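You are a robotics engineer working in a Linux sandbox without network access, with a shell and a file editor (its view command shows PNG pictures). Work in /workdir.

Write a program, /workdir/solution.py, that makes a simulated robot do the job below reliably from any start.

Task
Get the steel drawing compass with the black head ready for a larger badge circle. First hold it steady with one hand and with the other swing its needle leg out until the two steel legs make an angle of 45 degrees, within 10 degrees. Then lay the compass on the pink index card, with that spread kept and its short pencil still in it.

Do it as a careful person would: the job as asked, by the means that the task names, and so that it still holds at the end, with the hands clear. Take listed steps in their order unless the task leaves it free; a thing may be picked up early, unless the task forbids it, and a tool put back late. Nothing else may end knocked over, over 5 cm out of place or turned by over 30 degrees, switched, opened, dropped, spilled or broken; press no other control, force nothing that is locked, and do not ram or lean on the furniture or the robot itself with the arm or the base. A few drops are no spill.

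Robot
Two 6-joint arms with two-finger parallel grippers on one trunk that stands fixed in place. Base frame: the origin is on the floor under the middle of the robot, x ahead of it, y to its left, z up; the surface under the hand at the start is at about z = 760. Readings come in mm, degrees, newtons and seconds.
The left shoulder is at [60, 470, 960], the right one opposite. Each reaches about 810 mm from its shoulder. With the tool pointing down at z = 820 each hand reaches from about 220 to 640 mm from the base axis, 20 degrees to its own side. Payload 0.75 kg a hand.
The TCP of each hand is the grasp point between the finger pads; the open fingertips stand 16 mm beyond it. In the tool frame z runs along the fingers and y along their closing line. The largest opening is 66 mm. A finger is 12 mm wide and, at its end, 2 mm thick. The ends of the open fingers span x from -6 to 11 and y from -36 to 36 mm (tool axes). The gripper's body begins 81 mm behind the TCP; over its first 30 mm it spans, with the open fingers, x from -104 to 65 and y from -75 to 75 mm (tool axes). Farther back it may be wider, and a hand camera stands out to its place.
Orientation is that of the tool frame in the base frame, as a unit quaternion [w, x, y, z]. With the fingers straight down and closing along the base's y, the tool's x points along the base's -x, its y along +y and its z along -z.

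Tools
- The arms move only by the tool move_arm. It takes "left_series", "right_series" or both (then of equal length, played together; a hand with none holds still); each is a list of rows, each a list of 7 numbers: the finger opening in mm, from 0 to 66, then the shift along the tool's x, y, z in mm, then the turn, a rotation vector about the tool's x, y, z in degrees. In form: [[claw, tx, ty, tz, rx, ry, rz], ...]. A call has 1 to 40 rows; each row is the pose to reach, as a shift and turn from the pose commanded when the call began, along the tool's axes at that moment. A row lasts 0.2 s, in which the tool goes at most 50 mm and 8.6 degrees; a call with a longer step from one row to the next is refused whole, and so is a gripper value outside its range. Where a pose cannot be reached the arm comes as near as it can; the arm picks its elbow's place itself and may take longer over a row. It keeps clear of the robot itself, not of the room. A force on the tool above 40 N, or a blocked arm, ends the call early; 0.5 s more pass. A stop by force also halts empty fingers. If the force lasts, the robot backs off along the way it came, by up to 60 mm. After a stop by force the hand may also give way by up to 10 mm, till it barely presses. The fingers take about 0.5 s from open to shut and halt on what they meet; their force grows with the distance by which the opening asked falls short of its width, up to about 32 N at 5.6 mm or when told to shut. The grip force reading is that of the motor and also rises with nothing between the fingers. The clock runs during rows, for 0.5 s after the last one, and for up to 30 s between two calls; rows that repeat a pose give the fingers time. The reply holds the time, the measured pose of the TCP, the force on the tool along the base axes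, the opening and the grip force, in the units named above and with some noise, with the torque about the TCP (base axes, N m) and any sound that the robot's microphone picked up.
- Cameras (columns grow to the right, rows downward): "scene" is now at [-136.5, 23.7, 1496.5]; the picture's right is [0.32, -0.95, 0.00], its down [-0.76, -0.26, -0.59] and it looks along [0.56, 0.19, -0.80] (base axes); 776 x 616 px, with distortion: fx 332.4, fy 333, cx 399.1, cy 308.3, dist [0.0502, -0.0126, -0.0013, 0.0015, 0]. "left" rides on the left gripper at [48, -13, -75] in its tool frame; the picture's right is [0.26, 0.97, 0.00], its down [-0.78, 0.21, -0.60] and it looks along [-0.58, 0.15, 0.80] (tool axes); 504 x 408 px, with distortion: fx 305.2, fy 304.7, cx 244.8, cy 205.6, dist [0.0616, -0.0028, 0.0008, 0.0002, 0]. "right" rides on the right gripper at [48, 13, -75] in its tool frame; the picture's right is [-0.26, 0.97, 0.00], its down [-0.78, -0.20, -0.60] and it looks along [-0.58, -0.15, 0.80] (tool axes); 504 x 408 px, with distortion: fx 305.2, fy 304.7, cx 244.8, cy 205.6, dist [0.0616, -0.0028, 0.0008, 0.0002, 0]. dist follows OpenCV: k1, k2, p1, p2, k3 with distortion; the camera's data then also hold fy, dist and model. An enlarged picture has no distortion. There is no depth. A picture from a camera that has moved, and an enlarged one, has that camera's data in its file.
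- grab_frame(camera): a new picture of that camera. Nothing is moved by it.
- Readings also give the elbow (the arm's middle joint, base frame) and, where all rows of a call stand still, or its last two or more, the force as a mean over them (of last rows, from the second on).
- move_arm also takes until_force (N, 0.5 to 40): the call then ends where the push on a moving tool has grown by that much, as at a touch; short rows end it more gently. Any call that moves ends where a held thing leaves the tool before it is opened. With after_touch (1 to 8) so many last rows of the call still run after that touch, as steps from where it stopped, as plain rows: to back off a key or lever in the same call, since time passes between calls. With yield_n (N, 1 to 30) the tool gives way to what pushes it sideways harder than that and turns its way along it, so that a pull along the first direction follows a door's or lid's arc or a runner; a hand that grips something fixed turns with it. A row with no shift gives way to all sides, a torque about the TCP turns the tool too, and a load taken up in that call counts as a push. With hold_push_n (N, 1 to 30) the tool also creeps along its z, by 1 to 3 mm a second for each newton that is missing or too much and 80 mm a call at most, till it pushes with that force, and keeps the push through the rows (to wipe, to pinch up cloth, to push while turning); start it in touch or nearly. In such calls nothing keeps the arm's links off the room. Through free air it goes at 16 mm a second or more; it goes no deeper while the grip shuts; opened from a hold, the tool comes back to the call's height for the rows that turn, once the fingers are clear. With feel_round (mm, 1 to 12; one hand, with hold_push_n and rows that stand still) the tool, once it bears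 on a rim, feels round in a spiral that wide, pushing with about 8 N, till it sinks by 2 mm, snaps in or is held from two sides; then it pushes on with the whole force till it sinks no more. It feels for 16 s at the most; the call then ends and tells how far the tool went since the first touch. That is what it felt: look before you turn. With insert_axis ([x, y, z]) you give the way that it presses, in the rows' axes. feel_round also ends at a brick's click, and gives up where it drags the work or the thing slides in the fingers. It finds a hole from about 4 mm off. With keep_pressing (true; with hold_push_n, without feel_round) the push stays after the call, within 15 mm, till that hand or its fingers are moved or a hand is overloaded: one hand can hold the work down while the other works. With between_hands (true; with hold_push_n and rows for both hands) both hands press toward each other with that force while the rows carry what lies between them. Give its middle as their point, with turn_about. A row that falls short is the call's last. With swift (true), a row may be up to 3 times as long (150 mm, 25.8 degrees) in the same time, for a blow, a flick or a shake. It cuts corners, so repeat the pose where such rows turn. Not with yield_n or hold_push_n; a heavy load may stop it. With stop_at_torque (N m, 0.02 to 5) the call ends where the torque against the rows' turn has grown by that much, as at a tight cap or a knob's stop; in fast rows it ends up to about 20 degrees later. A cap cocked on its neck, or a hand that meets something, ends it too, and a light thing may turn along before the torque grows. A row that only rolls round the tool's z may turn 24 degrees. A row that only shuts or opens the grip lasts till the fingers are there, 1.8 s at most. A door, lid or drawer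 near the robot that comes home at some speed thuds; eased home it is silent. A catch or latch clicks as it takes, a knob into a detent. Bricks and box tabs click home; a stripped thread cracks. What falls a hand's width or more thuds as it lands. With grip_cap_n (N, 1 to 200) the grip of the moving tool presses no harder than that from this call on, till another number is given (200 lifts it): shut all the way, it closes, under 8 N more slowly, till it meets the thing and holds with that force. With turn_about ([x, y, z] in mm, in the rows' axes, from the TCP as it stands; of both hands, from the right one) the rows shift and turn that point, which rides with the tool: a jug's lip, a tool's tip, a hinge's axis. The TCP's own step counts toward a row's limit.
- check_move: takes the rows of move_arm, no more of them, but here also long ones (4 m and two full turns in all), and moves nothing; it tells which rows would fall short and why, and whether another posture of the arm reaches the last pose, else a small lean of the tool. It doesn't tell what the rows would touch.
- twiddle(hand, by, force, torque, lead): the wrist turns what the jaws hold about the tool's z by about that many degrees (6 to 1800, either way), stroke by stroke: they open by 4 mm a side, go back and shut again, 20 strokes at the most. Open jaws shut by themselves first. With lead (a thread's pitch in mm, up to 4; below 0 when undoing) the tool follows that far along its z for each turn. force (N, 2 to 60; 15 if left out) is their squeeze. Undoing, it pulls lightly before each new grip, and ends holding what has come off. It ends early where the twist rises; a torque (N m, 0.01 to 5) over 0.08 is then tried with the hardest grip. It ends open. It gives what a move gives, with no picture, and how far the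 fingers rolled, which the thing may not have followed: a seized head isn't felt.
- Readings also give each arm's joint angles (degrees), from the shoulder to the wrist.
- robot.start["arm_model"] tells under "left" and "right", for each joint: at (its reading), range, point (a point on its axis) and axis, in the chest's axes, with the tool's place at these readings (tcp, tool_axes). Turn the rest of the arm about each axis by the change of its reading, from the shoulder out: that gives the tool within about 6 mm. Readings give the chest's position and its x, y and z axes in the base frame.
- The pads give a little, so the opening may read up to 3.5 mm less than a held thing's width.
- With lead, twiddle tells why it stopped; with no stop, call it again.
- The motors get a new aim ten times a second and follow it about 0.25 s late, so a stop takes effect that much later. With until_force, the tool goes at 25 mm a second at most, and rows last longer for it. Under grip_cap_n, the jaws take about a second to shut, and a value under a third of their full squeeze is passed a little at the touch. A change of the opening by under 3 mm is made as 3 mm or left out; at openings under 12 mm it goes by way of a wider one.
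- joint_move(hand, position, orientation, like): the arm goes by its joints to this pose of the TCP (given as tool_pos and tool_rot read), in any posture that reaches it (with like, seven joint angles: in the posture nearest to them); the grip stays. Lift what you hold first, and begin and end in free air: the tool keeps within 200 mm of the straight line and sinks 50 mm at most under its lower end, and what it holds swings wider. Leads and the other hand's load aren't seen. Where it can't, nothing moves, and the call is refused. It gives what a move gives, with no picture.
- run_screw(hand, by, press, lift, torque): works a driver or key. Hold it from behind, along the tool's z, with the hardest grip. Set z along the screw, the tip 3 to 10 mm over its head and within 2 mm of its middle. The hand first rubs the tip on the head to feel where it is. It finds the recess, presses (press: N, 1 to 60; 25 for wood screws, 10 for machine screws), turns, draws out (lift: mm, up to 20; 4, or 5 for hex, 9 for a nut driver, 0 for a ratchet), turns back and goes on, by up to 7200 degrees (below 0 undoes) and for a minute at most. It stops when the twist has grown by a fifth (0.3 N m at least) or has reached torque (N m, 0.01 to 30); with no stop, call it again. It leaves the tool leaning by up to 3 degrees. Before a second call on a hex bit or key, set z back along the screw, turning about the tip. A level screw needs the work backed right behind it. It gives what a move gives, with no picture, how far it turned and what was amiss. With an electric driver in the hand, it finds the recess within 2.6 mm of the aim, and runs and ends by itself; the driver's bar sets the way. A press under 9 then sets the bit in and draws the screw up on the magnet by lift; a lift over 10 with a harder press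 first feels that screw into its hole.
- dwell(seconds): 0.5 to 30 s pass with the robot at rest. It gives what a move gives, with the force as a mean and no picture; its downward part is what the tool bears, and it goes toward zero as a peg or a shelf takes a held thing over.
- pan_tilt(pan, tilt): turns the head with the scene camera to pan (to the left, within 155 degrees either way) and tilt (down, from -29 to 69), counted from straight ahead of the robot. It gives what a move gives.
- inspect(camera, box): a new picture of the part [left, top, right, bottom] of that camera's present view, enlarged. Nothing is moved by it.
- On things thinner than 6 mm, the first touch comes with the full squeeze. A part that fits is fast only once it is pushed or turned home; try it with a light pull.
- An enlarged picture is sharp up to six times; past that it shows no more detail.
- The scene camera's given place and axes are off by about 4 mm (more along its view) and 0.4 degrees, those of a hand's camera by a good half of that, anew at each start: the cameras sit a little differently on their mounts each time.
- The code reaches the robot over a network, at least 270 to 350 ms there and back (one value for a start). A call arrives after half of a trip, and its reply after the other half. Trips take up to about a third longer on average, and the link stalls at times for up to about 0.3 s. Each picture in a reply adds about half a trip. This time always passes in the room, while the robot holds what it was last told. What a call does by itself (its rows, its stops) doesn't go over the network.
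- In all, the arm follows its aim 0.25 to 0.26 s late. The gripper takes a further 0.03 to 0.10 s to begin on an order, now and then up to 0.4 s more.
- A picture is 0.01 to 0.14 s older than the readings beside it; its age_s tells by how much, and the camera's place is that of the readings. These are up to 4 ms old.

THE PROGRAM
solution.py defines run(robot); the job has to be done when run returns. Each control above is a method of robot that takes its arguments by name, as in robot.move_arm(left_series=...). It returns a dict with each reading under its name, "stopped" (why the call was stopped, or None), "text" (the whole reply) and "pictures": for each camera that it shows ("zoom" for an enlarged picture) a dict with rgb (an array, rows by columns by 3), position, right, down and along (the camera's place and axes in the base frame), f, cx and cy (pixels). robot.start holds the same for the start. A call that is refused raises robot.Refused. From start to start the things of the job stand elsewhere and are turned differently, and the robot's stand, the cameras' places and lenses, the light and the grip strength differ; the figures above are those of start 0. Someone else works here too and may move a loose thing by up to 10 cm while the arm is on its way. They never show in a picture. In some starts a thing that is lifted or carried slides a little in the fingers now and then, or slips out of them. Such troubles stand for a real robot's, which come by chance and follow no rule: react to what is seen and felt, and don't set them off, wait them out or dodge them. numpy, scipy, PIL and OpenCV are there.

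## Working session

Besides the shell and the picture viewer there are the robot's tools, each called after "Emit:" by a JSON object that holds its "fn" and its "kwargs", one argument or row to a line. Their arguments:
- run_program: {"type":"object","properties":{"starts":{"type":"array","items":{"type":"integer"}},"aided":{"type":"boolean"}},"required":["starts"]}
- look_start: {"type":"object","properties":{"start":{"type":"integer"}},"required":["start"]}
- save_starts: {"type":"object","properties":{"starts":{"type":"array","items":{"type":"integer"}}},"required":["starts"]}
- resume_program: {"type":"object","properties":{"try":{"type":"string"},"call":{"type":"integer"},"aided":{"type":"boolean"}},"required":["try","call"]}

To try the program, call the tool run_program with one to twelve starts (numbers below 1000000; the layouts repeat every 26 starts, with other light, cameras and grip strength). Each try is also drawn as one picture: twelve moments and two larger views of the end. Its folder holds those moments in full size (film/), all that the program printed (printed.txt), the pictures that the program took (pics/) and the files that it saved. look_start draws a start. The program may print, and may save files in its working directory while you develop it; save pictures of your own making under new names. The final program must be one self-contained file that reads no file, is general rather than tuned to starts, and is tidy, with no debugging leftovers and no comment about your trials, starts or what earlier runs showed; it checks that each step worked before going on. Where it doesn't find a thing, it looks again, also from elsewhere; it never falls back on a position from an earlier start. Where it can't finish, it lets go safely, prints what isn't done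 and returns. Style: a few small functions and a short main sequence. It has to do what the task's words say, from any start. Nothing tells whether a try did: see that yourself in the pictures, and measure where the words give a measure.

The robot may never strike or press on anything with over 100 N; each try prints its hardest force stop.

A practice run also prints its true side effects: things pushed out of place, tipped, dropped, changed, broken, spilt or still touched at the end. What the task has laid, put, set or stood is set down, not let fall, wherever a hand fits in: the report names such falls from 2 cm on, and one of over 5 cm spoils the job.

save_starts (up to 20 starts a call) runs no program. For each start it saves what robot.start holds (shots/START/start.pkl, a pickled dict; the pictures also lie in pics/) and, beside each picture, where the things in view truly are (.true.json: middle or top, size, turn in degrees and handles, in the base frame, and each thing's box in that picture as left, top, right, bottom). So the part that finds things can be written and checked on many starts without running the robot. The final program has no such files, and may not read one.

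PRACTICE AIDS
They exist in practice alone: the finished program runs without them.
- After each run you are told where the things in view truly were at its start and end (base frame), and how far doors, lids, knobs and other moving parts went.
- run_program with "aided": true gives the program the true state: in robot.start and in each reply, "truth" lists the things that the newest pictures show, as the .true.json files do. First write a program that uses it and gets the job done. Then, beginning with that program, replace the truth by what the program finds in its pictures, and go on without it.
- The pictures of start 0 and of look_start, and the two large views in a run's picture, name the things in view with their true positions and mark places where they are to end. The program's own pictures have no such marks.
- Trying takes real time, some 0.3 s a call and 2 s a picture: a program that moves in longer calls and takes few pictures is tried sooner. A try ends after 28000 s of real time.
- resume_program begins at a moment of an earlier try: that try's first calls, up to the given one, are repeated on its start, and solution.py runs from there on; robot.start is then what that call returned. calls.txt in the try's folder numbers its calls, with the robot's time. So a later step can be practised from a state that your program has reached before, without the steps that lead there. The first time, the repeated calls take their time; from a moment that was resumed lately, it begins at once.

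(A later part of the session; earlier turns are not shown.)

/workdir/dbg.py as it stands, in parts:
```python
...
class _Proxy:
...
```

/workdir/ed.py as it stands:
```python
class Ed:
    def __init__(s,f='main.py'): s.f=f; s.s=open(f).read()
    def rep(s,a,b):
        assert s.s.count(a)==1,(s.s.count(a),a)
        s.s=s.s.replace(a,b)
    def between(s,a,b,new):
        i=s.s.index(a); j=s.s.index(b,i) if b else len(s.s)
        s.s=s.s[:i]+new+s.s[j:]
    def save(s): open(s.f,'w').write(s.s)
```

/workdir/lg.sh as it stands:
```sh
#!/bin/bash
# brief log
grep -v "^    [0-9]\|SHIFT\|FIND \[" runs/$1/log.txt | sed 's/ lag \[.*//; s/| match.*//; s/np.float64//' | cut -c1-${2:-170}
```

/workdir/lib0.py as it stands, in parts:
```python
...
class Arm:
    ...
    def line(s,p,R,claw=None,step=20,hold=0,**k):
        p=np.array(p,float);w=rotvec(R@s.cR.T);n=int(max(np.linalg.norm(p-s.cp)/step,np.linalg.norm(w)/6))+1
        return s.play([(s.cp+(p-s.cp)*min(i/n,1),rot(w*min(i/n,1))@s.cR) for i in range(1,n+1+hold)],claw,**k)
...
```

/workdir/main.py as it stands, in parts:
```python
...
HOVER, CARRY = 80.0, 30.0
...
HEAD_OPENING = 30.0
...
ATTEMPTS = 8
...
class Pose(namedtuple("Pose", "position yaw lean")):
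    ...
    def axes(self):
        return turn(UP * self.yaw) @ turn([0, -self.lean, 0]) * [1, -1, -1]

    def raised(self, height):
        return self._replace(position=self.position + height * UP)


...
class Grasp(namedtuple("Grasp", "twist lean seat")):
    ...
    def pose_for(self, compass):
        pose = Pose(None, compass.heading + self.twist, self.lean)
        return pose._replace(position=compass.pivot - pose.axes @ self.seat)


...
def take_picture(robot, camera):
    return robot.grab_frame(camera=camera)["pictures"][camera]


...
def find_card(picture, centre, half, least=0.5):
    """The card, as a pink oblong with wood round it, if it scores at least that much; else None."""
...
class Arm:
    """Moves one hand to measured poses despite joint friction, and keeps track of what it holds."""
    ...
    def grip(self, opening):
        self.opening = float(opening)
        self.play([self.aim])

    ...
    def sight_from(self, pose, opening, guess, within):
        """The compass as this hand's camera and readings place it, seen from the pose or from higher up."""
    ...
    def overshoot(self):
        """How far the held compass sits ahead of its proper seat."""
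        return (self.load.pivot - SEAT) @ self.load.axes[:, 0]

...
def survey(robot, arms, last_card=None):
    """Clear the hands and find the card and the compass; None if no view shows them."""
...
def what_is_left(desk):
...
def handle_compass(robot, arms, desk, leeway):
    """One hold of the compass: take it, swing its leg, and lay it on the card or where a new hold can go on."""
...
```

Emit:
{"fn": "resume_program", "kwargs": {
  "try": "034_start52021",
  "call": 115,
  "aided": true
}}

```text
start 52021: the program ran to its end; ended at 158 s after 3 calls; force stops 0; side effects: card is still touched; picture: runs/036_start52021/film.png
truly, at the start (base frame, mm): drawing compass middle [462.0, 7.0, 765.0], turned -90.0 degrees; compass needle leg middle [469.0, 27.0, 764.0], turned to 23.6 degrees (shut 6.0, open 90.0); index card middle [331.0, -25.0, 761.0], turned 17.0 degrees; compass head middle [430.0, 30.0, 765.0], turned to 11.8 degrees (shut 0.0, open 48.0); short pencil middle [474.0, -6.0, 766.0], turned -15.0 degrees; compass clamp nut middle [488.0, -19.0, 766.0], turned to 0.0 degrees (shut 0.0, open 180.0); left table drawer middle [456.0, 260.0, 665.0], slid to 0.0 (shut 0.0, open 300.0); drawing sheet middle [638.0, 268.0, 760.0], its own corners [[537.0, 419.0, 760.0], [529.0, 122.0, 760.0], [739.0, 117.0, 760.0], [747.0, 414.0, 760.0]], 100% lying open; large paper disc middle [575.0, -335.0, 760.0], its own corners [[547.0, -307.0, 760.0], [547.0, -363.0, 760.0], [603.0, -363.0, 760.0], [604.0, -307.0, 760.0]], 100% lying open; steel ruler middle [661.0, -116.0, 760.0], turned -90.0 degrees; right table drawer middle [456.0, -360.0, 665.0], slid to 0.0 (shut 0.0, open 300.0)
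truly, at the end (base frame, mm): drawing compass middle [312.0, 43.0, 766.0], turned 119.0 degrees; compass needle leg middle [323.0, 10.0, 766.0], turned to 44.5 degrees (shut 6.0, open 90.0); index card middle [323.0, 13.0, 761.0], turned 19.0 degrees; compass head middle [351.0, 38.0, 768.0], turned to 22.3 degrees (shut 0.0, open 48.0); short pencil middle [294.0, 49.0, 766.0], turned -166.0 degrees; left table drawer middle [456.0, 260.0, 665.0], slid to 0.0 (shut 0.0, open 300.0); medium paper disc middle [570.0, -425.0, 760.0], its own corners [[543.0, -412.0, 760.0], [557.0, -453.0, 760.0], [597.0, -438.0, 760.0], [583.0, -398.0, 760.0]], 100% lying open; large paper disc middle [575.0, -335.0, 760.0], its own corners [[547.0, -307.0, 760.0], [547.0, -363.0, 760.0], [603.0, -363.0, 760.0], [604.0, -307.0, 760.0]], 100% lying open; small paper disc middle [565.0, -497.0, 760.0], its own corners [[545.0, -495.0, 760.0], [563.0, -517.0, 760.0], [585.0, -499.0, 760.0], [567.0, -477.0, 760.0]], 100% lying open; right table drawer middle [456.0, -360.0, 665.0], slid to 0.0 (shut 0.0, open 300.0); steel ruler middle [661.0, -116.0, 760.0], turned -90.0 degrees; ribbon middle [595.0, -573.0, 761.0], its own corners [[537.0, -560.0, 760.0], [539.0, -581.0, 760.0], [652.0, -584.0, 760.0], [650.0, -563.0, 760.0]], 100% lying open; drawing sheet middle [638.0, 268.0, 760.0], its own corners [[537.0, 419.0, 760.0], [529.0, 122.0, 760.0], [739.0, 117.0, 760.0], [747.0, 414.0, 760.0]], 100% lying open; large paper disc middle [695.0, -350.0, 760.0], its own corners [[662.0, -327.0, 760.0], [672.0, -382.0, 760.0], [727.0, -373.0, 760.0], [718.0, -317.0, 760.0]], 100% lying open; safety pin middle [685.0, -470.0, 761.0], turned -55.0 degrees; ribbon middle [600.0, -625.0, 761.0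], its own corners [[544.0, -609.0, 760.0], [545.0, -630.0, 760.0], [656.0, -641.0, 760.0], [656.0, -619.0, 760.0]], 100% lying open
truly, parts that move: compass needle leg turns from 6 (shut) to 90 (open) degrees: 23.6 at the start, 23.6 to 45.4 on the way, 44.5 at the end; compass head turns from 0 (shut) to 48 (open) degrees: 11.8 at the start, 11.8 to 22.7 on the way, 22.3 at the end; compass clamp nut turns from 0 (shut) to 180 (open) degrees: 0 at the start, 0 to 0 on the way, 0 at the end; left table drawer slides from 0 (shut) to 300 (open) mm: 0 at the start, 0 to 0 on the way, 0 at the end; right table drawer slides from 0 (shut) to 300 (open) mm: 0 at the start, 0 to 0 on the way, 0 at the end
{'clock': 156.8, 'left_tool_pos': [359.8, 40.6, 779.1], 'left_force': [3.9, -3.5, 2.1], 'left_gripper_width': 29.8, 'left_joint angles': [49.7, 51.2, 0.0, 64.6, 15.0, 70.8, 63.3]}
{'name': 'index card'}
{'name': 'compass head', 'pivot': [351.0, 38.0, 768.0]}
```

Emit:
{"fn": "resume_program", "kwargs": {
  "try": "034_start52021",
  "call": 120,
  "aided": true
}}

```text
start 52021: the program ran to its end; ended at 163 s after 3 calls; force stops 0; side effects: none; picture: runs/037_start52021/film.png
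truly, at the start (base frame, mm): drawing compass middle [462.0, 7.0, 765.0], turned -90.0 degrees; compass needle leg middle [469.0, 27.0, 764.0], turned to 23.6 degrees (shut 6.0, open 90.0); index card middle [331.0, -25.0, 761.0], turned 17.0 degrees; compass head middle [430.0, 30.0, 765.0], turned to 11.8 degrees (shut 0.0, open 48.0); short pencil middle [474.0, -6.0, 766.0], turned -15.0 degrees; compass clamp nut middle [488.0, -19.0, 766.0], turned to 0.0 degrees (shut 0.0, open 180.0); left table drawer middle [456.0, 260.0, 665.0], slid to 0.0 (shut 0.0, open 300.0); drawing sheet middle [638.0, 268.0, 760.0], its own corners [[537.0, 419.0, 760.0], [529.0, 122.0, 760.0], [739.0, 117.0, 760.0], [747.0, 414.0, 760.0]], 100% lying open; large paper disc middle [575.0, -335.0, 760.0], its own corners [[547.0, -307.0, 760.0], [547.0, -363.0, 760.0], [603.0, -363.0, 760.0], [604.0, -307.0, 760.0]], 100% lying open; steel ruler middle [661.0, -116.0, 760.0], turned -90.0 degrees; right table drawer middle [456.0, -360.0, 665.0], slid to 0.0 (shut 0.0, open 300.0)
truly, at the end (base frame, mm): drawing compass middle [311.0, 44.0, 766.0], turned 119.0 degrees; compass needle leg middle [323.0, 12.0, 766.0], turned to 44.5 degrees (shut 6.0, open 90.0); index card middle [322.0, 14.0, 761.0], turned 20.0 degrees; compass head middle [350.0, 40.0, 768.0], turned to 22.3 degrees (shut 0.0, open 48.0); short pencil middle [294.0, 50.0, 766.0], turned -165.0 degrees; left table drawer middle [456.0, 260.0, 665.0], slid to 0.0 (shut 0.0, open 300.0); medium paper disc middle [570.0, -425.0, 760.0], its own corners [[543.0, -412.0, 760.0], [557.0, -453.0, 760.0], [597.0, -438.0, 760.0], [583.0, -398.0, 760.0]], 100% lying open; large paper disc middle [575.0, -335.0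, 760.0], its own corners [[547.0, -307.0, 760.0], [547.0, -363.0, 760.0], [603.0, -363.0, 760.0], [604.0, -307.0, 760.0]], 100% lying open; small paper disc middle [565.0, -497.0, 760.0], its own corners [[545.0, -495.0, 760.0], [563.0, -517.0, 760.0], [585.0, -499.0, 760.0], [567.0, -477.0, 760.0]], 100% lying open; right table drawer middle [456.0, -360.0, 665.0], slid to 0.0 (shut 0.0, open 300.0); steel ruler middle [661.0, -116.0, 760.0], turned -90.0 degrees; ribbon middle [595.0, -573.0, 761.0], its own corners [[537.0, -560.0, 760.0], [539.0, -581.0, 760.0], [652.0, -584.0, 760.0], [650.0, -563.0, 760.0]], 100% lying open; drawing sheet middle [638.0, 268.0, 760.0], its own corners [[537.0, 419.0, 760.0], [529.0, 122.0, 760.0], [739.0, 117.0, 760.0], [747.0, 414.0, 760.0]], 100% lying open; large paper disc middle [695.0, -350.0, 760.0], its own corners [[662.0, -327.0, 760.0], [672.0, -382.0, 760.0], [727.0, -373.0, 760.0], [718.0, -317.0, 760.0]], 100% lying open; safety pin middle [685.0, -470.0, 761.0], turned -55.0 degrees; ribbon middle [600.0, -625.0, 761.0], its own corners [[544.0, -609.0, 760.0], [545.0, -630.0, 760.0], [656.0, -641.0, 760.0], [656.0, -619.0, 760.0]], 100% lying open
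truly, parts that move: compass needle leg turns from 6 (shut) to 90 (open) degrees: 23.6 at the start, 23.6 to 44.5 on the way, 44.5 at the end; compass head turns from 0 (shut) to 48 (open) degrees: 11.8 at the start, 11.8 to 22.3 on the way, 22.3 at the end; compass clamp nut turns from 0 (shut) to 180 (open) degrees: 0 at the start, 0 to 0 on the way, 0 at the end; left table drawer slides from 0 (shut) to 300 (open) mm: 0 at the start, 0 to 0 on the way, 0 at the end; right table drawer slides from 0 (shut) to 300 (open) mm: 0 at the start, 0 to 0 on the way, 0 at the end
{'clock': 161.7, 'left_tool_pos': [362.5, 39.4, 799.6], 'left_force': [-13.9, 18.3, 2.2], 'left_gripper_width': 29.8, 'left_joint angles': [49.6, 49.6, 0.0, 63.4, 14.8, 73.4, 64.0]}
{'name': 'index card'}
{'name': 'compass head', 'pivot': [350.0, 39.0, 768.0]}
```

Emit:
{"fn": "resume_program", "kwargs": {
  "try": "034_start52021",
  "call": 125,
  "aided": true
}}

```text
start 52021: the program ran to its end; ended at 168 s after 3 calls; force stops 0; side effects: compass head is still touched; picture: runs/038_start52021/film.png
truly, at the start (base frame, mm): drawing compass middle [462.0, 7.0, 765.0], turned -90.0 degrees; compass needle leg middle [469.0, 27.0, 764.0], turned to 23.6 degrees (shut 6.0, open 90.0); index card middle [331.0, -25.0, 761.0], turned 17.0 degrees; compass head middle [430.0, 30.0, 765.0], turned to 11.8 degrees (shut 0.0, open 48.0); short pencil middle [474.0, -6.0, 766.0], turned -15.0 degrees; compass clamp nut middle [488.0, -19.0, 766.0], turned to 0.0 degrees (shut 0.0, open 180.0); left table drawer middle [456.0, 260.0, 665.0], slid to 0.0 (shut 0.0, open 300.0); drawing sheet middle [638.0, 268.0, 760.0], its own corners [[537.0, 419.0, 760.0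], [529.0, 122.0, 760.0], [739.0, 117.0, 760.0], [747.0, 414.0, 760.0]], 100% lying open; large paper disc middle [575.0, -335.0, 760.0], its own corners [[547.0, -307.0, 760.0], [547.0, -363.0, 760.0], [603.0, -363.0, 760.0], [604.0, -307.0, 760.0]], 100% lying open; steel ruler middle [661.0, -116.0, 760.0], turned -90.0 degrees; right table drawer middle [456.0, -360.0, 665.0], slid to 0.0 (shut 0.0, open 300.0)
truly, at the end (base frame, mm): drawing compass middle [311.0, 44.0, 768.0], turned 119.0 degrees; compass needle leg middle [322.0, 12.0, 774.0], turned to 44.5 degrees (shut 6.0, open 90.0); index card middle [322.0, 13.0, 761.0], turned 20.0 degrees; compass head middle [350.0, 39.0, 768.0], turned to 22.3 degrees (shut 0.0, open 48.0); short pencil middle [294.0, 50.0, 767.0], turned -166.0 degrees; left table drawer middle [456.0, 260.0, 665.0], slid to 0.0 (shut 0.0, open 300.0); medium paper disc middle [570.0, -425.0, 760.0], its own corners [[543.0, -412.0, 760.0], [557.0, -453.0, 760.0], [597.0, -438.0, 760.0], [583.0, -398.0, 760.0]], 100% lying open; large paper disc middle [575.0, -335.0, 760.0], its own corners [[547.0, -307.0, 760.0], [547.0, -363.0, 760.0], [603.0, -363.0, 760.0], [604.0, -307.0, 760.0]], 100% lying open; small paper disc middle [565.0, -497.0, 760.0], its own corners [[545.0, -495.0, 760.0], [563.0, -517.0, 760.0], [585.0, -499.0, 760.0], [567.0, -477.0, 760.0]], 100% lying open; right table drawer middle [456.0, -360.0, 665.0], slid to 0.0 (shut 0.0, open 300.0); steel ruler middle [661.0, -116.0, 760.0], turned -90.0 degrees; ribbon middle [595.0, -573.0, 761.0], its own corners [[537.0, -560.0, 760.0], [539.0, -581.0, 760.0], [652.0, -584.0, 760.0], [650.0, -563.0, 760.0]], 100% lying open; drawing sheet middle [638.0,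 268.0, 760.0], its own corners [[537.0, 419.0, 760.0], [529.0, 122.0, 760.0], [739.0, 117.0, 760.0], [747.0, 414.0, 760.0]], 100% lying open; large paper disc middle [695.0, -350.0, 760.0], its own corners [[662.0, -327.0, 760.0], [672.0, -382.0, 760.0], [727.0, -373.0, 760.0], [718.0, -317.0, 760.0]], 100% lying open; safety pin middle [685.0, -470.0, 761.0], turned -55.0 degrees; ribbon middle [600.0, -625.0, 761.0], its own corners [[544.0, -609.0, 760.0], [545.0, -630.0, 760.0], [656.0, -641.0, 760.0], [656.0, -619.0, 760.0]], 100% lying open
truly, parts that move: compass needle leg turns from 6 (shut) to 90 (open) degrees: 23.6 at the start, 23.6 to 44.5 on the way, 44.5 at the end; compass head turns from 0 (shut) to 48 (open) degrees: 11.8 at the start, 11.8 to 22.3 on the way, 22.3 at the end; compass clamp nut turns from 0 (shut) to 180 (open) degrees: 0 at the start, 0 to 0 on the way, 0 at the end; left table drawer slides from 0 (shut) to 300 (open) mm: 0 at the start, 0 to 0 on the way, 0 at the end; right table drawer slides from 0 (shut) to 300 (open) mm: 0 at the start, 0 to 0 on the way, 0 at the end
{'clock': 166.7, 'left_tool_pos': [363.4, 39.7, 786.5], 'left_force': [-2.7, 5.3, 4.9], 'left_gripper_width': 29.8, 'left_joint angles': [49.5, 50.6, 0.0, 64.1, 14.8, 71.2, 63.5]}
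{'name': 'index card'}
{'name': 'compass head', 'pivot': [350.0, 39.0, 768.0]}
```

```bash
cd /workdir && cp main.py solution.py; ls -d runs/*52021; ls runs/03[678]_start52021/pics
```

```text
runs/034_start52021
runs/035_start52021
runs/036_start52021
runs/037_start52021
runs/038_start52021
runs/036_start52021/pics:
140_left.json
140_left.png
141_zoom.json
141_zoom.png
142_scene.json
142_scene.png

runs/037_start52021/pics:
146_left.json
146_left.png
147_zoom.json
147_zoom.png
148_scene.json
148_scene.png

runs/038_start52021/pics:
153_left.json
153_left.png
154_zoom.json
154_zoom.png
155_scene.json
155_scene.png
```

```bash
cd /workdir && python - <<'E'
from PIL import Image,ImageDraw
names=['034_start52021/pics/123_left','036_start52021/pics/140_left','037_start52021/pics/146_left','038_start52021/pics/153_left']
W,H=390,316
im=Image.new('RGB',(4*W,H))
for i,n in enumerate(names):
    t=Image.open('runs/'+n+'.png').convert('RGB').crop((120,40,400,266)).resize((W,H),Image.LANCZOS).point(lambda v:int(255*(v/255)**0.6))
    ImageDraw.Draw(t).text((4,4),n,fill=(255,255,0)); im.paste(t,(i*W,0))
im.save('look52021b.png')
E
cat runs/034_start52021/pics/123_left.json | head -c 700; echo; ls runs/034_start52021/film
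```

```text
{"position": [341.6, 20.2, 895.2], "right": [-0.5596, 0.8261, 0.0667], "down": [0.7832, 0.5008, 0.3685], "along": [0.271, 0.2585, -0.9273], "f": 305.2, "cx": 244.8, "cy": 205.6, "fy": 304.7, "dist": [0.0616, -0.0028, 0.0008, 0.0002, 0], "model": "radial", "age_s": 0.028}
00_0s.png
01_16s.png
02_39s.png
03_59s.png
04_78s.png
05_100s.png
06_118s.png
07_140s.png
08_166s.png
09_193s.png
10_233s.png
11_253s.png
```

View /workdir/look52021b.png

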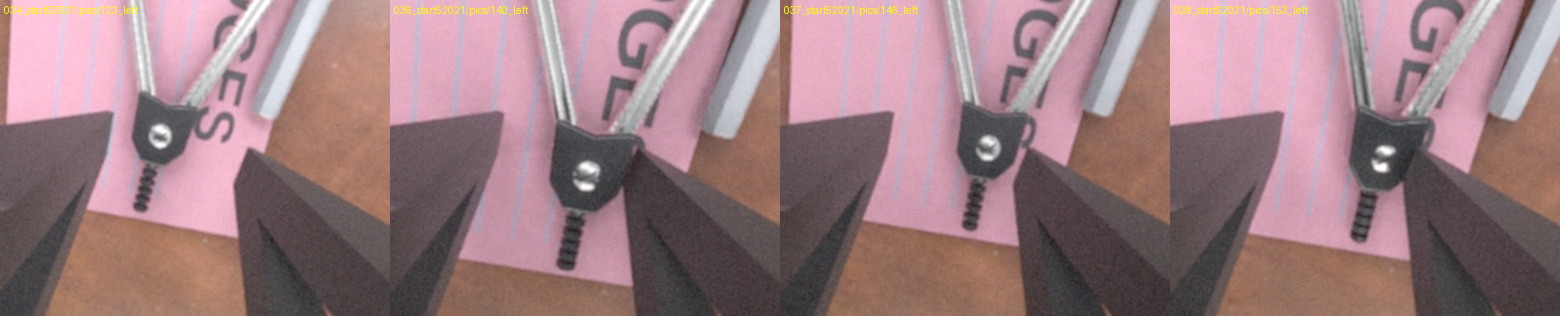

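```bash
cd /workdir && python - <<'E'
from ed import Ed
e=Ed()
e.rep('''        arm.grip(HEAD_OPENING)
        pose = pose._replace(position=pose.position + arm.overshoot() * compass.axes[:, 0])
''','''        arm.grip(HEAD_OPENING)
        ahead, across = arm.overshoot() * compass.axes[:, 0], pose.axes[:, 1]
        compass = arm.sight_from(pose.raised(CARRY), HEAD_OPENING, compass, 12)  # opening fingers can drag it aside
        aside = (grasp.pose_for(compass).position - pose.position) @ across * across
        pose = pose._replace(position=pose.position + ahead + aside)
''')
e.save()
E
awk 'length>120' main.py; sed -n '/^def pick_up/,/^def sweep(/p' main.py
cat main.py dbg.py > solution.py && cat >> solution.py <<'E'
def run(robot):
    p=_Proxy(robot); p.start=dict(robot.start)
    p.start['pictures']={c:take_picture(robot,c) for c in ('left','right')}
    arms=Arm(p,'left'),Arm(p,'right'); arms[0].other,arms[1].other=arms[::-1]
    desk=survey(p,arms)
    real=Arm.overshoot; n=[0]
    def forced(s):
        n[0]+=1
        return 2.1 if n[0] in (1,3) else real(s)
    Arm.overshoot=forced
    for attempt in range(ATTEMPTS):
        if desk is None or not what_is_left(desk): break
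        try: handle_compass(p,arms,desk,leeway=6+2*attempt)
        except (Setback,robot.Refused) as trouble: print("Setback:",trouble)
        desk=survey(p,arms,desk.card)
    print(what_is_left(desk))
E
```

```text
def pick_up(arms, desk):
    """Take the compass by its head, anew if it sits badly, and lift it. Returns the arm that holds it."""
    arm, grasp = choose_grasp(arms, desk)
    arm.other.park()
    compass = desk.compass
    for height, opening, within in ((HOVER, 66, 40), (CARRY, HEAD_OPENING, 12)):
        compass = arm.sight_from(grasp.pose_for(compass).raised(height), opening, compass, within)
    pose = grasp.pose_for(compass)
    for allowed in (1.5, 2, np.inf):
        arm.go(pose.raised(CARRY - 8), 2)
        arm.touch_down(pose, 8)
        arm.origin, arm.grasp = arm.pose, grasp
        arm.take_on(compass)
        arm.grip(0)
        compass = arm.check_load()
        if abs(arm.overshoot()) < allowed:
            break
        arm.grip(HEAD_OPENING)
        ahead, across = arm.overshoot() * compass.axes[:, 0], pose.axes[:, 1]
        compass = arm.sight_from(pose.raised(CARRY), HEAD_OPENING, compass, 12)  # opening fingers can drag it aside
        aside = (grasp.pose_for(compass).position - pose.position) @ across * across
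        pose = pose._replace(position=pose.position + ahead + aside)
    arm.go(arm.origin.raised(CARRY), 5)
    return arm


def sweep(holder, swinger, compass):
```

Emit:
{"fn": "resume_program", "kwargs": {
  "try": "034_start52021",
  "call": 93
}}

```text
start 52021: the program ran to its end; ended at 224 s after 85 calls; force stops 0; side effects: none; picture: runs/039_start52021/film.png
truly, at the start (base frame, mm): drawing compass middle [462.0, 7.0, 765.0], turned -90.0 degrees; compass needle leg middle [469.0, 27.0, 764.0], turned to 23.6 degrees (shut 6.0, open 90.0); index card middle [331.0, -25.0, 761.0], turned 17.0 degrees; compass head middle [430.0, 30.0, 765.0], turned to 11.8 degrees (shut 0.0, open 48.0); short pencil middle [474.0, -6.0, 766.0], turned -15.0 degrees; compass clamp nut middle [488.0, -19.0, 766.0], turned to 0.0 degrees (shut 0.0, open 180.0); left table drawer middle [456.0, 260.0, 665.0], slid to 0.0 (shut 0.0, open 300.0); drawing sheet middle [638.0, 268.0, 760.0], its own corners [[537.0, 419.0, 760.0], [529.0, 122.0, 760.0], [739.0, 117.0, 760.0], [747.0, 414.0, 760.0]], 100% lying open; large paper disc middle [575.0, -335.0, 760.0], its own corners [[547.0, -307.0, 760.0], [547.0, -363.0, 760.0], [603.0, -363.0, 760.0], [604.0, -307.0, 760.0]], 100% lying open; steel ruler middle [661.0, -116.0, 760.0], turned -90.0 degrees; right table drawer middle [456.0, -360.0, 665.0], slid to 0.0 (shut 0.0, open 300.0)
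truly, at the end (base frame, mm): drawing compass middle [309.0, 26.0, 767.0], turned 109.0 degrees; compass needle leg middle [315.0, -9.0, 766.0], turned to 45.0 degrees (shut 6.0, open 90.0); index card middle [322.0, 15.0, 761.0], turned 19.0 degrees; medium paper disc middle [570.0, -425.0, 760.0], its own corners [[543.0, -412.0, 760.0], [557.0, -453.0, 760.0], [597.0, -438.0, 760.0], [583.0, -398.0, 760.0]], 100% lying open; large paper disc middle [575.0, -335.0, 760.0], its own corners [[547.0, -307.0, 760.0], [547.0, -363.0, 760.0], [603.0, -363.0, 760.0], [604.0, -307.0, 760.0]], 100% lying open; small paper disc middle [565.0, -497.0, 760.0], its own corners [[545.0, -495.0, 760.0], [563.0, -517.0, 760.0], [585.0, -499.0, 760.0], [567.0, -477.0, 760.0]], 100% lying open; right table drawer middle [456.0, -360.0, 665.0], slid to 0.0 (shut 0.0, open 300.0); paper offcut middle [590.0, 550.0, 760.0], its own corners [[563.0, 579.0, 760.0], [595.0, 511.0, 760.0], [617.0, 521.0, 760.0], [585.0, 589.0, 760.0]], 100% lying open; left table drawer middle [456.0, 260.0, 665.0], slid to 0.0 (shut 0.0, open 300.0); drawing sheet middle [638.0, 268.0, 760.0], its own corners [[537.0, 419.0, 760.0], [529.0, 122.0, 760.0], [739.0, 117.0, 760.0], [747.0, 414.0, 760.0]], 100% lying open; ribbon middle [595.0, -573.0, 761.0], its own corners [[537.0, -560.0, 760.0], [539.0, -581.0, 760.0], [652.0, -584.0, 760.0], [650.0, -563.0, 760.0]], 100% lying open; large paper disc middle [695.0, -350.0, 760.0], its own corners [[662.0, -327.0, 760.0], [672.0, -382.0, 760.0], [727.0, -373.0, 760.0], [718.0, -317.0, 760.0]], 100% lying open; safety pin middle [685.0, -470.0, 761.0], turned -55.0 degrees; ribbon middle [600.0, -625.0, 761.0], its own corners [[544.0, -609.0, 760.0], [545.0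, -630.0, 760.0], [656.0, -641.0, 760.0], [656.0, -619.0, 760.0]], 100% lying open; compass clamp nut middle [276.0, 42.0, 768.0], turned to 0.0 degrees (shut 0.0, open 180.0); short pencil middle [293.0, 35.0, 768.0], turned -175.0 degrees
truly, parts that move: compass needle leg turns from 6 (shut) to 90 (open) degrees: 23.6 at the start, 23.6 to 45.4 on the way, 45 at the end; compass head turns from 0 (shut) to 48 (open) degrees: 11.8 at the start, 11.8 to 22.7 on the way, 22.5 at the end; compass clamp nut turns from 0 (shut) to 180 (open) degrees: 0 at the start, 0 to 0 on the way, 0 at the end; left table drawer slides from 0 (shut) to 300 (open) mm: 0 at the start, 0 to 0 on the way, 0 at the end; right table drawer slides from 0 (shut) to 300 (open) mm: 0 at the start, 0 to 0 on the way, 0 at the end
None
```

```bash
cd /workdir && cp main.py solution.py; d=$(ls -d runs/*_start52021 | tail -1); ./lg.sh $(basename $d) 130 | grep -v "FIT\|TRUTH"
```

```text
== survey call 0 t 0
== clear_hands call 0 t 0
  CARD 002_scene Card(centre=array([326.,   9., 760.]), yaw=(18.5))
  LEFT the compass does not lie on the card overhang 17.1
== pick_up call 3 t 133.2
  go left [361.6  29.1 856.8] yaw -164.0 lean 15.0 err [-1.5 -0.2 -3.5]
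  go left [359.4  40.4 809.6] yaw -160.5 lean 15.0 err [ 1.2 -0.3 -3.7]
  go left [362.   39.1 798.6] yaw -160.3 lean 15.0 err [ 0.3 -1.   1.7]
  TOUCH left [362.   39.1 776.6] yaw -160.3 lean 15.0 err [-1.8  1.6  1.9]
  SEAT u 5.8 v 13.5 y -2.2 w 29.8 twist -0.0 pitch -0.6 roll -2.6 s 43.0
  SEAT u 5.3 v 13.4 y 0.8 w 15.8 twist -3.5 pitch -0.7 roll -1.3 s 42.2
  go left [362.   39.1 806.6] yaw -160.3 lean 15.0 err [ 1.7 -1.7  1. ]
  go left [359.9  50.1 798.6] yaw -160.3 lean 15.0 err [ 0.8 -1.  -0.4]
  TOUCH left [359.9  50.1 776.6] yaw -160.3 lean 15.0 err [-0.8  1.2  1.9]
  SEAT u 9.0 v 15.9 y -2.2 w 29.8 twist -5.8 pitch -1.0 roll -6.2 s 42.0
  SEAT u 8.5 v 14.4 y 1.0 w 15.5 twist -5.5 pitch -0.8 roll -2.8 s 42.5
  go left [359.9  50.1 806.6] yaw -160.3 lean 15.0 err [-0.3  1.3  1.1]
  go left [356.5  55.7 798.6] yaw -160.3 lean 15.0 err [ 0.8 -0.1  1.5]
  TOUCH left [356.5  55.7 776.6] yaw -160.3 lean 15.0 err [ 0.  -0.4  0.5]
  SEAT u 8.3 v 13.6 y -0.1 w 30.4 twist -6.0 pitch -0.5 roll -3.7 s 42.7
  SEAT u 7.6 v 12.5 y 0.5 w 15.8 twist -6.9 pitch -1.2 roll -2.0 s 42.4
  go left [356.5  55.3 807.1] yaw -160.1 lean 15.4 err [ 0.4 -1.4  0.3]
== aim_at_card call 56 t 192.9
  CARD 057_scene Card(centre=array([325.,   6., 760.]), yaw=(18.5))
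  go left [360.    9.3 809.2] yaw -168.4 lean 15.0 err [ 0.3  0.2 -1.9]
  SEAT u 7.7 v 12.1 y 0.3 w 15.5 twist -5.2 pitch -1.0 roll -1.7 s 41.9
  CARD 063_left Card(centre=array([327. ,  18. , 761.7]), yaw=(20.0))
== put_down call 63 t 198.8
  go left [362.6  17.4 808.8] yaw -169.2 lean 15.0 err [1.5 0.7 0.3]
  TOUCH left [362.6  17.4 778.8] yaw -169.2 lean 15.0 err [-2.5 -0.2 -0.4]
== survey call 77 t 213.8
== clear_hands call 77 t 213.8
  CARD 082_scene Card(centre=array([325.,  12., 760.]), yaw=(18.5))
  LEFT None overhang 5.6
  LEFT None overhang 5.6
```

```bash
cd /workdir && python - <<'E'
from ed import Ed
e=Ed()
e.rep("HEAD_OPENING, compass, 12)  # opening fingers","HEAD_OPENING, compass, 15)  # opening fingers")
e.save()
import json,numpy as np,main as m
from PIL import Image
def load(p):
    d=json.load(open(p+'.json')); d={k:(np.array(v) if isinstance(v,list) else v) for k,v in d.items()}
    d['rgb']=np.array(Image.open(p+'.png').convert('RGB')); return d
for n in ['007_scene','077_scene','087_left','093_left','115_scene','173_scene','227_scene']:
    print(n,m.find_card(load('runs/034_start52021/pics/'+n),np.array([330,-20,760.]),(60,60),0.2))
E
cat > solution.py <<'E'
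def run(robot):
    s=robot.start
    print({k:s[k] for k in ('clock','left_tool_pos','left_force','left_gripper_width')})
E
```

```text
007_scene Card(centre=array([334., -27., 760.]), yaw=np.float64(18.5))
077_scene Card(centre=array([321.,  12., 760.]), yaw=np.float64(18.5))
087_left Card(centre=array([323.,  25., 760.]), yaw=np.float64(20.0))
093_left Card(centre=array([326.,  20., 760.]), yaw=np.float64(3.0))
115_scene Card(centre=array([326.,   9., 760.]), yaw=np.float64(18.5))
173_scene Card(centre=array([322., -10., 760.]), yaw=np.float64(6.0))
227_scene Card(centre=array([322.,  -8., 760.]), yaw=np.float64(7.0))
```

```bash
cd /workdir && cp main.py solution.py && python - <<'E'
import json,numpy as np,main as m
from PIL import Image
def load(p):
    d=json.load(open(p+'.json')); d={k:(np.array(v) if isinstance(v,list) else v) for k,v in d.items()}
    d['rgb']=np.array(Image.open(p+'.png').convert('RGB')); return d
r='runs/034_start52021/'
s=load(r+'pics/007_scene')
for n in ['00_0s','01_16s','02_39s','03_59s','04_78s','05_100s']:
    im=np.array(Image.open(r+'film/'+n+'.png').convert('RGB'))
    print(n,im.shape,m.find_card(dict(s,rgb=im),np.array([330,-20,760.]),(60,60),0.2))
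for n in ['020_left','024_left','040_left','046_left','051_right','056_right','064_left','072_left']:
    p=load(r+'pics/'+n); print(n,p['position'],m.find_card(p,np.array([330,-20,760.]),(60,60),0.1))
E
```

```text
00_0s (400, 640, 3) None
01_16s (400, 640, 3) None
02_39s (400, 640, 3) None
03_59s (400, 640, 3) None
04_78s (400, 640, 3) None
05_100s (400, 640, 3) None
020_left [433.   41.6 941.2] Card(centre=array([341., -19., 760.]), yaw=np.float64(21.5))
024_left [432.4  55.1 886.7] Card(centre=array([367.,   6., 760.]), yaw=np.float64(114.0))
040_left [435.8  55.2 860.4] Card(centre=array([366.,  24., 760.]), yaw=np.float64(148.5))
046_left [354.8 -85.8 888.1] None
051_right [ 415.7 -108.4  932.5] None
056_right [ 406.  -125.3  917.4] None
064_left [354.8 -85.7 888.1] None
072_left [354.8 -85.7 887.8] None
```

```bash
cd /workdir && python - <<'E'
from PIL import Image,ImageDraw
import numpy as np
r='runs/034_start52021/'
names=['film/00_0s','film/02_39s','film/03_59s','film/04_78s']
a=np.array(Image.open(r+names[0]+'.png').convert('RGB')).astype(int)
mask=(a[...,0]>a[...,1]+30)&(a[...,2]>a[...,1]+8)
ys,xs=np.nonzero(mask); cx,cy=int(np.median(xs)),int(np.median(ys))
W,H=390,300
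im=Image.new('RGB',(4*W,H))
for i,n in enumerate(names):
    t=Image.open(r+n+'.png').convert('RGB').crop((cx-65,cy-65,cx+65,cy+35)).resize((W,H),Image.LANCZOS)
    d=ImageDraw.Draw(t); d.text((4,4),n,fill=(255,255,0)); d.line((195,0,195,H),fill=(0,255,0)); im.paste(t,(i*W,0))
im.save('look52021c.png')
E
```

```text
(no output)
```

View /workdir/look52021c.png

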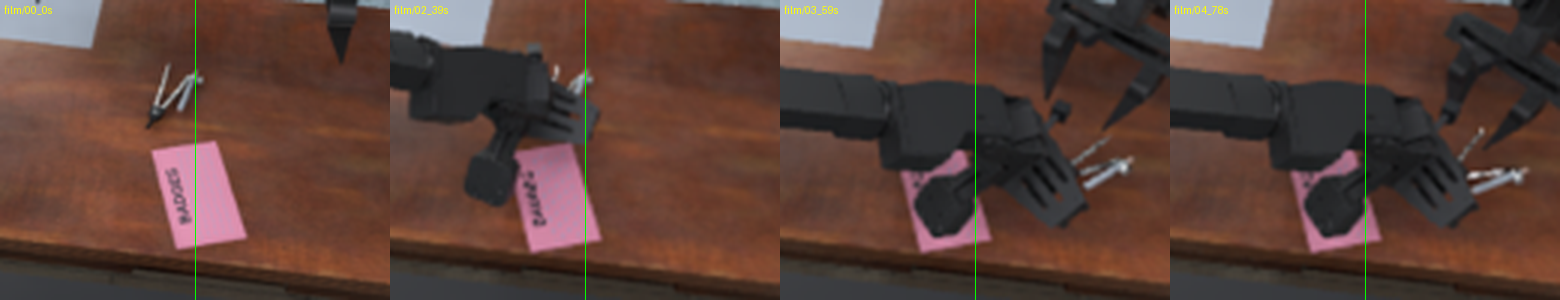

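```bash
cd /workdir && cp main.py solution.py && cp main.py main_v8.py && awk 'length>120' solution.py; diff main_v7.py solution.py; md5sum solution.py
```

```text
720c720,723
<         pose = pose._replace(position=pose.position + arm.overshoot() * compass.axes[:, 0])
---
>         ahead, across = arm.overshoot() * compass.axes[:, 0], pose.axes[:, 1]
>         compass = arm.sight_from(pose.raised(CARRY), HEAD_OPENING, compass, 15)  # opening fingers can drag it aside
>         aside = (grasp.pose_for(compass).position - pose.position) @ across * across
>         pose = pose._replace(position=pose.position + ahead + aside)
d01387bfb6ce6cb5f6e559d383576221  solution.py
```

Emit:
{"fn": "run_program", "kwargs": {
  "starts": [62400,62406,62411,62412,62413,62415,62417,62418,62421,62424,62425,62432]
}}

```text
start 62400: the program ran to its end; ended at 289 s after 211 calls; force stops 0; side effects: none; picture: runs/040_start62400/film.png
truly, at the start (base frame, mm): drawing compass middle [462.0, 7.0, 765.0], turned -90.0 degrees; compass needle leg middle [469.0, 27.0, 764.0], turned to 23.6 degrees (shut 6.0, open 90.0); index card middle [331.0, -35.0, 761.0], turned -107.0 degrees; short pencil middle [474.0, -6.0, 766.0], turned -15.0 degrees; compass head middle [430.0, 30.0, 765.0], turned to 11.8 degrees (shut 0.0, open 48.0); large paper disc middle [575.0, -335.0, 760.0], its own corners [[547.0, -307.0, 760.0], [547.0, -363.0, 760.0], [603.0, -363.0, 760.0], [604.0, -306.0, 760.0]], 100% lying open; steel ruler middle [661.0, -116.0, 760.0], turned -90.0 degrees; drawing sheet middle [638.0, 268.0, 760.0], its own corners [[537.0, 419.0, 760.0], [529.0, 122.0, 760.0], [739.0, 117.0, 760.0], [747.0, 414.0, 760.0]], 100% lying open; left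 table drawer middle [456.0, 260.0, 665.0], slid to 0.0 (shut 0.0, open 300.0); right table drawer middle [456.0, -360.0, 665.0], slid to 0.0 (shut 0.0, open 300.0); medium paper disc middle [570.0, -425.0, 760.0], its own corners [[543.0, -412.0, 760.0], [557.0, -452.0, 760.0], [597.0, -438.0, 760.0], [583.0, -398.0, 760.0]], 100% lying open; large paper disc middle [695.0, -350.0, 760.0], its own corners [[662.0, -327.0, 760.0], [672.0, -382.0, 760.0], [728.0, -373.0, 760.0], [718.0, -317.0, 760.0]], 100% lying open; small paper disc middle [565.0, -497.0, 760.0], its own corners [[546.0, -495.0, 760.0], [563.0, -517.0, 760.0], [585.0, -499.0, 760.0], [567.0, -477.0, 760.0]], 100% lying open; glue cap middle [820.0, -180.0, 838.0], turned -90.0 degrees; pen cap middle [790.0, -85.0, 765.0], turned 2.0 degrees
truly, at the end (base frame, mm): drawing compass middle [328.0, -31.0, 767.0], turned 152.0 degrees; compass needle leg middle [358.0, -53.0, 766.0], turned to 48.0 degrees (shut 6.0, open 90.0); index card middle [333.0, -37.0, 761.0], turned -107.0 degrees; medium paper disc middle [570.0, -425.0, 760.0], its own corners [[543.0, -412.0, 760.0], [557.0, -452.0, 760.0], [597.0, -438.0, 760.0], [583.0, -398.0, 760.0]], 100% lying open; large paper disc middle [575.0, -335.0, 760.0], its own corners [[547.0, -307.0, 760.0], [547.0, -363.0, 760.0], [603.0, -363.0, 760.0], [604.0, -306.0, 760.0]], 100% lying open; small paper disc middle [565.0, -497.0, 760.0], its own corners [[546.0, -495.0, 760.0], [563.0, -517.0, 760.0], [585.0, -499.0, 760.0], [567.0, -477.0, 760.0]], 100% lying open; right table drawer middle [456.0, -360.0, 665.0], slid to 0.0 (shut 0.0, open 300.0); paper offcut middle [590.0, 550.0, 760.0], its own corners [[563.0, 579.0, 760.0], [595.0,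 511.0, 760.0], [617.0, 521.0, 760.0], [585.0, 589.0, 760.0]], 100% lying open; left table drawer middle [456.0, 260.0, 665.0], slid to 0.0 (shut 0.0, open 300.0); drawing sheet middle [638.0, 268.0, 760.0], its own corners [[537.0, 419.0, 760.0], [529.0, 122.0, 760.0], [739.0, 117.0, 760.0], [747.0, 414.0, 760.0]], 100% lying open; ribbon middle [595.0, -573.0, 761.0], its own corners [[538.0, -560.0, 760.0], [539.0, -581.0, 760.0], [652.0, -584.0, 760.0], [650.0, -563.0, 760.0]], 100% lying open; large paper disc middle [695.0, -350.0, 760.0], its own corners [[662.0, -327.0, 760.0], [672.0, -382.0, 760.0], [728.0, -373.0, 760.0], [718.0, -317.0, 760.0]], 100% lying open; safety pin middle [685.0, -470.0, 761.0], turned -55.0 degrees; ribbon middle [600.0, -625.0, 761.0], its own corners [[544.0, -609.0, 760.0], [545.0, -630.0, 760.0], [656.0, -641.0, 760.0], [656.0, -619.0, 760.0]], 100% lying open; compass clamp nut middle [293.0, -42.0, 768.0], turned to 0.0 degrees (shut 0.0, open 180.0); short pencil middle [310.0, -35.0, 768.0], turned -133.0 degrees
truly, parts that move: compass needle leg turns from 6 (shut) to 90 (open) degrees: 23.6 at the start, 23.6 to 48 on the way, 48 at the end; compass head turns from 0 (shut) to 48 (open) degrees: 11.8 at the start, 11.8 to 24 on the way, 24 at the end; left table drawer slides from 0 (shut) to 300 (open) mm: 0 at the start, 0 to 0 on the way, 0 at the end; right table drawer slides from 0 (shut) to 300 (open) mm: 0 at the start, 0 to 0 on the way, 0 at the end; compass clamp nut turns from 0 (shut) to 180 (open) degrees: 0 at the start, 0 to 0 on the way, 0 at the end
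Done: the compass lies on the card, spread to 43 degrees.

start 62406: the program ran to its end; ended at 152 s after 107 calls; force stops 0; side effects: none; picture: runs/040_start62406/film.png
truly, at the start (base frame, mm): drawing compass middle [534.0, 685.0, 765.0], turned -45.0 degrees; compass needle leg middle [525.0, 705.0, 764.0], turned to 23.6 degrees (shut 6.0, open 90.0); index card middle [679.0, 430.0, 761.0], turned -136.0 degrees; left table drawer middle [351.0, 860.0, 665.0], slid to 0.0 (shut 0.0, open 300.0); compass head middle [495.0, 679.0, 765.0], turned to 11.8 degrees (shut 0.0, open 48.0); drawing sheet middle [474.0, 994.0, 760.0], its own corners [[295.0, 1030.0, 760.0], [500.0, 814.0, 760.0], [652.0, 959.0, 760.0], [448.0, 1174.0, 760.0]], 100% lying open; paper offcut middle [240.0, 1160.0, 760.0], its own corners [[201.0, 1161.0, 760.0], [272.0, 1136.0, 760.0], [280.0, 1158.0, 760.0], [209.0, 1184.0, 760.0]], 100% lying open; short pencil middle [552.0, 685.0, 766.0], turned 30.0 degrees; compass clamp nut middle [570.0, 686.0, 766.0], turned to 0.0 degrees (shut 0.0, open 180.0)
truly, at the end (base frame, mm): drawing compass middle [687.0, 432.0, 767.0], turned -60.0 degrees; compass needle leg middle [673.0, 466.0, 766.0], turned to 48.2 degrees (shut 6.0, open 90.0); index card middle [677.0, 433.0, 761.0], turned -134.0 degrees; compass head middle [647.0, 436.0, 768.0], turned to 24.1 degrees (shut 0.0, open 48.0); short pencil middle [704.0, 427.0, 768.0], turned 16.0 degrees; compass clamp nut middle [722.0, 423.0, 768.0], turned to 0.0 degrees (shut 0.0, open 180.0)
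truly, parts that move: compass needle leg turns from 6 (shut) to 90 (open) degrees: 23.6 at the start, 23.6 to 48.2 on the way, 48.2 at the end; left table drawer slides from 0 (shut) to 300 (open) mm: 0 at the start, 0 to 0 on the way, 0 at the end; compass head turns from 0 (shut) to 48 (open) degrees: 11.8 at the start, 11.8 to 24.1 on the way, 24.1 at the end; compass clamp nut turns from 0 (shut) to 180 (open) degrees: 0 at the start, 0 to 0 on the way, 0 at the end; right table drawer slides from 0 (shut) to 300 (open) mm: 0 at the start, 0 to 0 on the way, 0 at the end
Done: the compass lies on the card, spread to 47 degrees.

start 62411: the program ran to its end; ended at 182 s after 125 calls; force stops 0; side effects: none; picture: runs/040_start62411/film.png
truly, at the start (base frame, mm): drawing compass middle [412.0, 107.0, 765.0], turned -90.0 degrees; compass needle leg middle [419.0, 127.0, 764.0], turned to 23.6 degrees (shut 6.0, open 90.0); index card middle [281.0, -61.0, 761.0], turned -6.0 degrees; short pencil middle [424.0, 94.0, 766.0], turned -15.0 degrees; compass head middle [380.0, 130.0, 765.0], turned to 11.8 degrees (shut 0.0, open 48.0); drawing sheet middle [588.0, 368.0, 760.0], its own corners [[487.0, 519.0, 760.0], [479.0, 222.0, 760.0], [689.0, 217.0, 760.0], [697.0, 514.0, 760.0]], 100% lying open; large paper disc middle [525.0, -235.0, 760.0], its own corners [[497.0, -207.0, 760.0], [497.0, -263.0, 760.0], [553.0, -263.0, 760.0], [554.0, -207.0, 760.0]], 100% lying open; steel ruler middle [611.0, -16.0, 760.0], turned -90.0 degrees; medium paper disc middle [520.0, -325.0, 760.0], its own corners [[493.0, -312.0, 760.0], [507.0, -352.0, 760.0], [547.0, -338.0, 760.0], [533.0, -298.0, 760.0]], 100% lying open; long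 pencil middle [735.0, 350.0, 764.0], turned -86.0 degrees; paper offcut middle [540.0, 650.0, 760.0], its own corners [[513.0, 679.0, 760.0], [545.0, 611.0, 760.0], [567.0, 621.0, 760.0], [535.0, 689.0, 760.0]], 100% lying open
truly, at the end (base frame, mm): drawing compass middle [289.0, -57.0, 767.0], turned 81.0 degrees; compass needle leg middle [278.0, -92.0, 766.0], turned to 46.7 degrees (shut 6.0, open 90.0); index card middle [281.0, -61.0, 761.0], turned -6.0 degrees; small paper disc middle [515.0, -397.0, 760.0], its own corners [[495.0, -395.0, 760.0], [513.0, -417.0, 760.0], [535.0, -399.0, 760.0], [517.0, -377.0, 760.0]], 100% lying open; medium paper disc middle [520.0, -325.0, 760.0], its own corners [[493.0, -312.0, 760.0], [507.0, -352.0, 760.0], [547.0, -338.0, 760.0], [533.0, -298.0, 760.0]], 100% lying open; ribbon middle [545.0, -473.0, 761.0], its own corners [[487.0, -460.0, 760.0], [489.0, -481.0, 760.0], [602.0, -484.0, 760.0], [600.0, -463.0, 760.0]], 100% lying open; large paper disc middle [525.0, -235.0, 760.0], its own corners [[497.0, -207.0, 760.0], [497.0, -263.0, 760.0], [553.0, -263.0, 760.0], [554.0, -207.0, 760.0]], 100% lying open; drawing sheet middle [588.0, 368.0, 760.0], its own corners [[487.0, 519.0, 760.0], [479.0, 222.0, 760.0], [689.0, 217.0, 760.0], [697.0, 514.0, 760.0]], 100% lying open; ribbon middle [550.0, -525.0, 761.0], its own corners [[494.0, -509.0, 760.0], [495.0, -530.0, 760.0], [606.0, -541.0, 760.0], [606.0, -519.0, 760.0]], 100% lying open; safety pin middle [635.0, -370.0, 761.0], turned -55.0 degrees; ribbon middle [556.0, -577.0, 761.0], its own corners [[501.0, -557.0, 760.0], [500.0, -578.0, 761.0], [611.0, -596.0, 760.0], [612.0, -575.0, 760.0]], 100% lying open; large paper disc middle [645.0,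 -250.0, 760.0], its own corners [[612.0, -227.0, 760.0], [622.0, -282.0, 760.0], [677.0, -273.0, 760.0], [668.0, -217.0, 760.0]], 100% lying open; round badge card middle [675.0, -450.0, 761.0], turned -90.0 degrees; compass head middle [317.0, -86.0, 768.0], turned to 23.3 degrees (shut 0.0, open 48.0); paper offcut middle [540.0, 650.0, 760.0], its own corners [[513.0, 679.0, 760.0], [545.0, 611.0, 760.0], [567.0, 621.0, 760.0], [535.0, 689.0, 760.0]], 100% lying open; round badge card middle [685.0, -535.0, 761.0], turned -90.0 degrees
truly, parts that move: compass needle leg turns from 6 (shut) to 90 (open) degrees: 23.6 at the start, 23.6 to 46.7 on the way, 46.7 at the end; compass head turns from 0 (shut) to 48 (open) degrees: 11.8 at the start, 11.8 to 23.3 on the way, 23.3 at the end; compass clamp nut turns from 0 (shut) to 180 (open) degrees: 0 at the start, 0 to 0 on the way, 0 at the end; glue stick knob turns from 0 (shut) to 180 (open) degrees: -0 at the start, -0 to -0 on the way, -0 at the end
Done: the compass lies on the card, spread to 45 degrees.

start 62412: the program ran to its end; ended at 256 s after 172 calls; force stops 0; side effects: none; picture: runs/040_start62412/film.png
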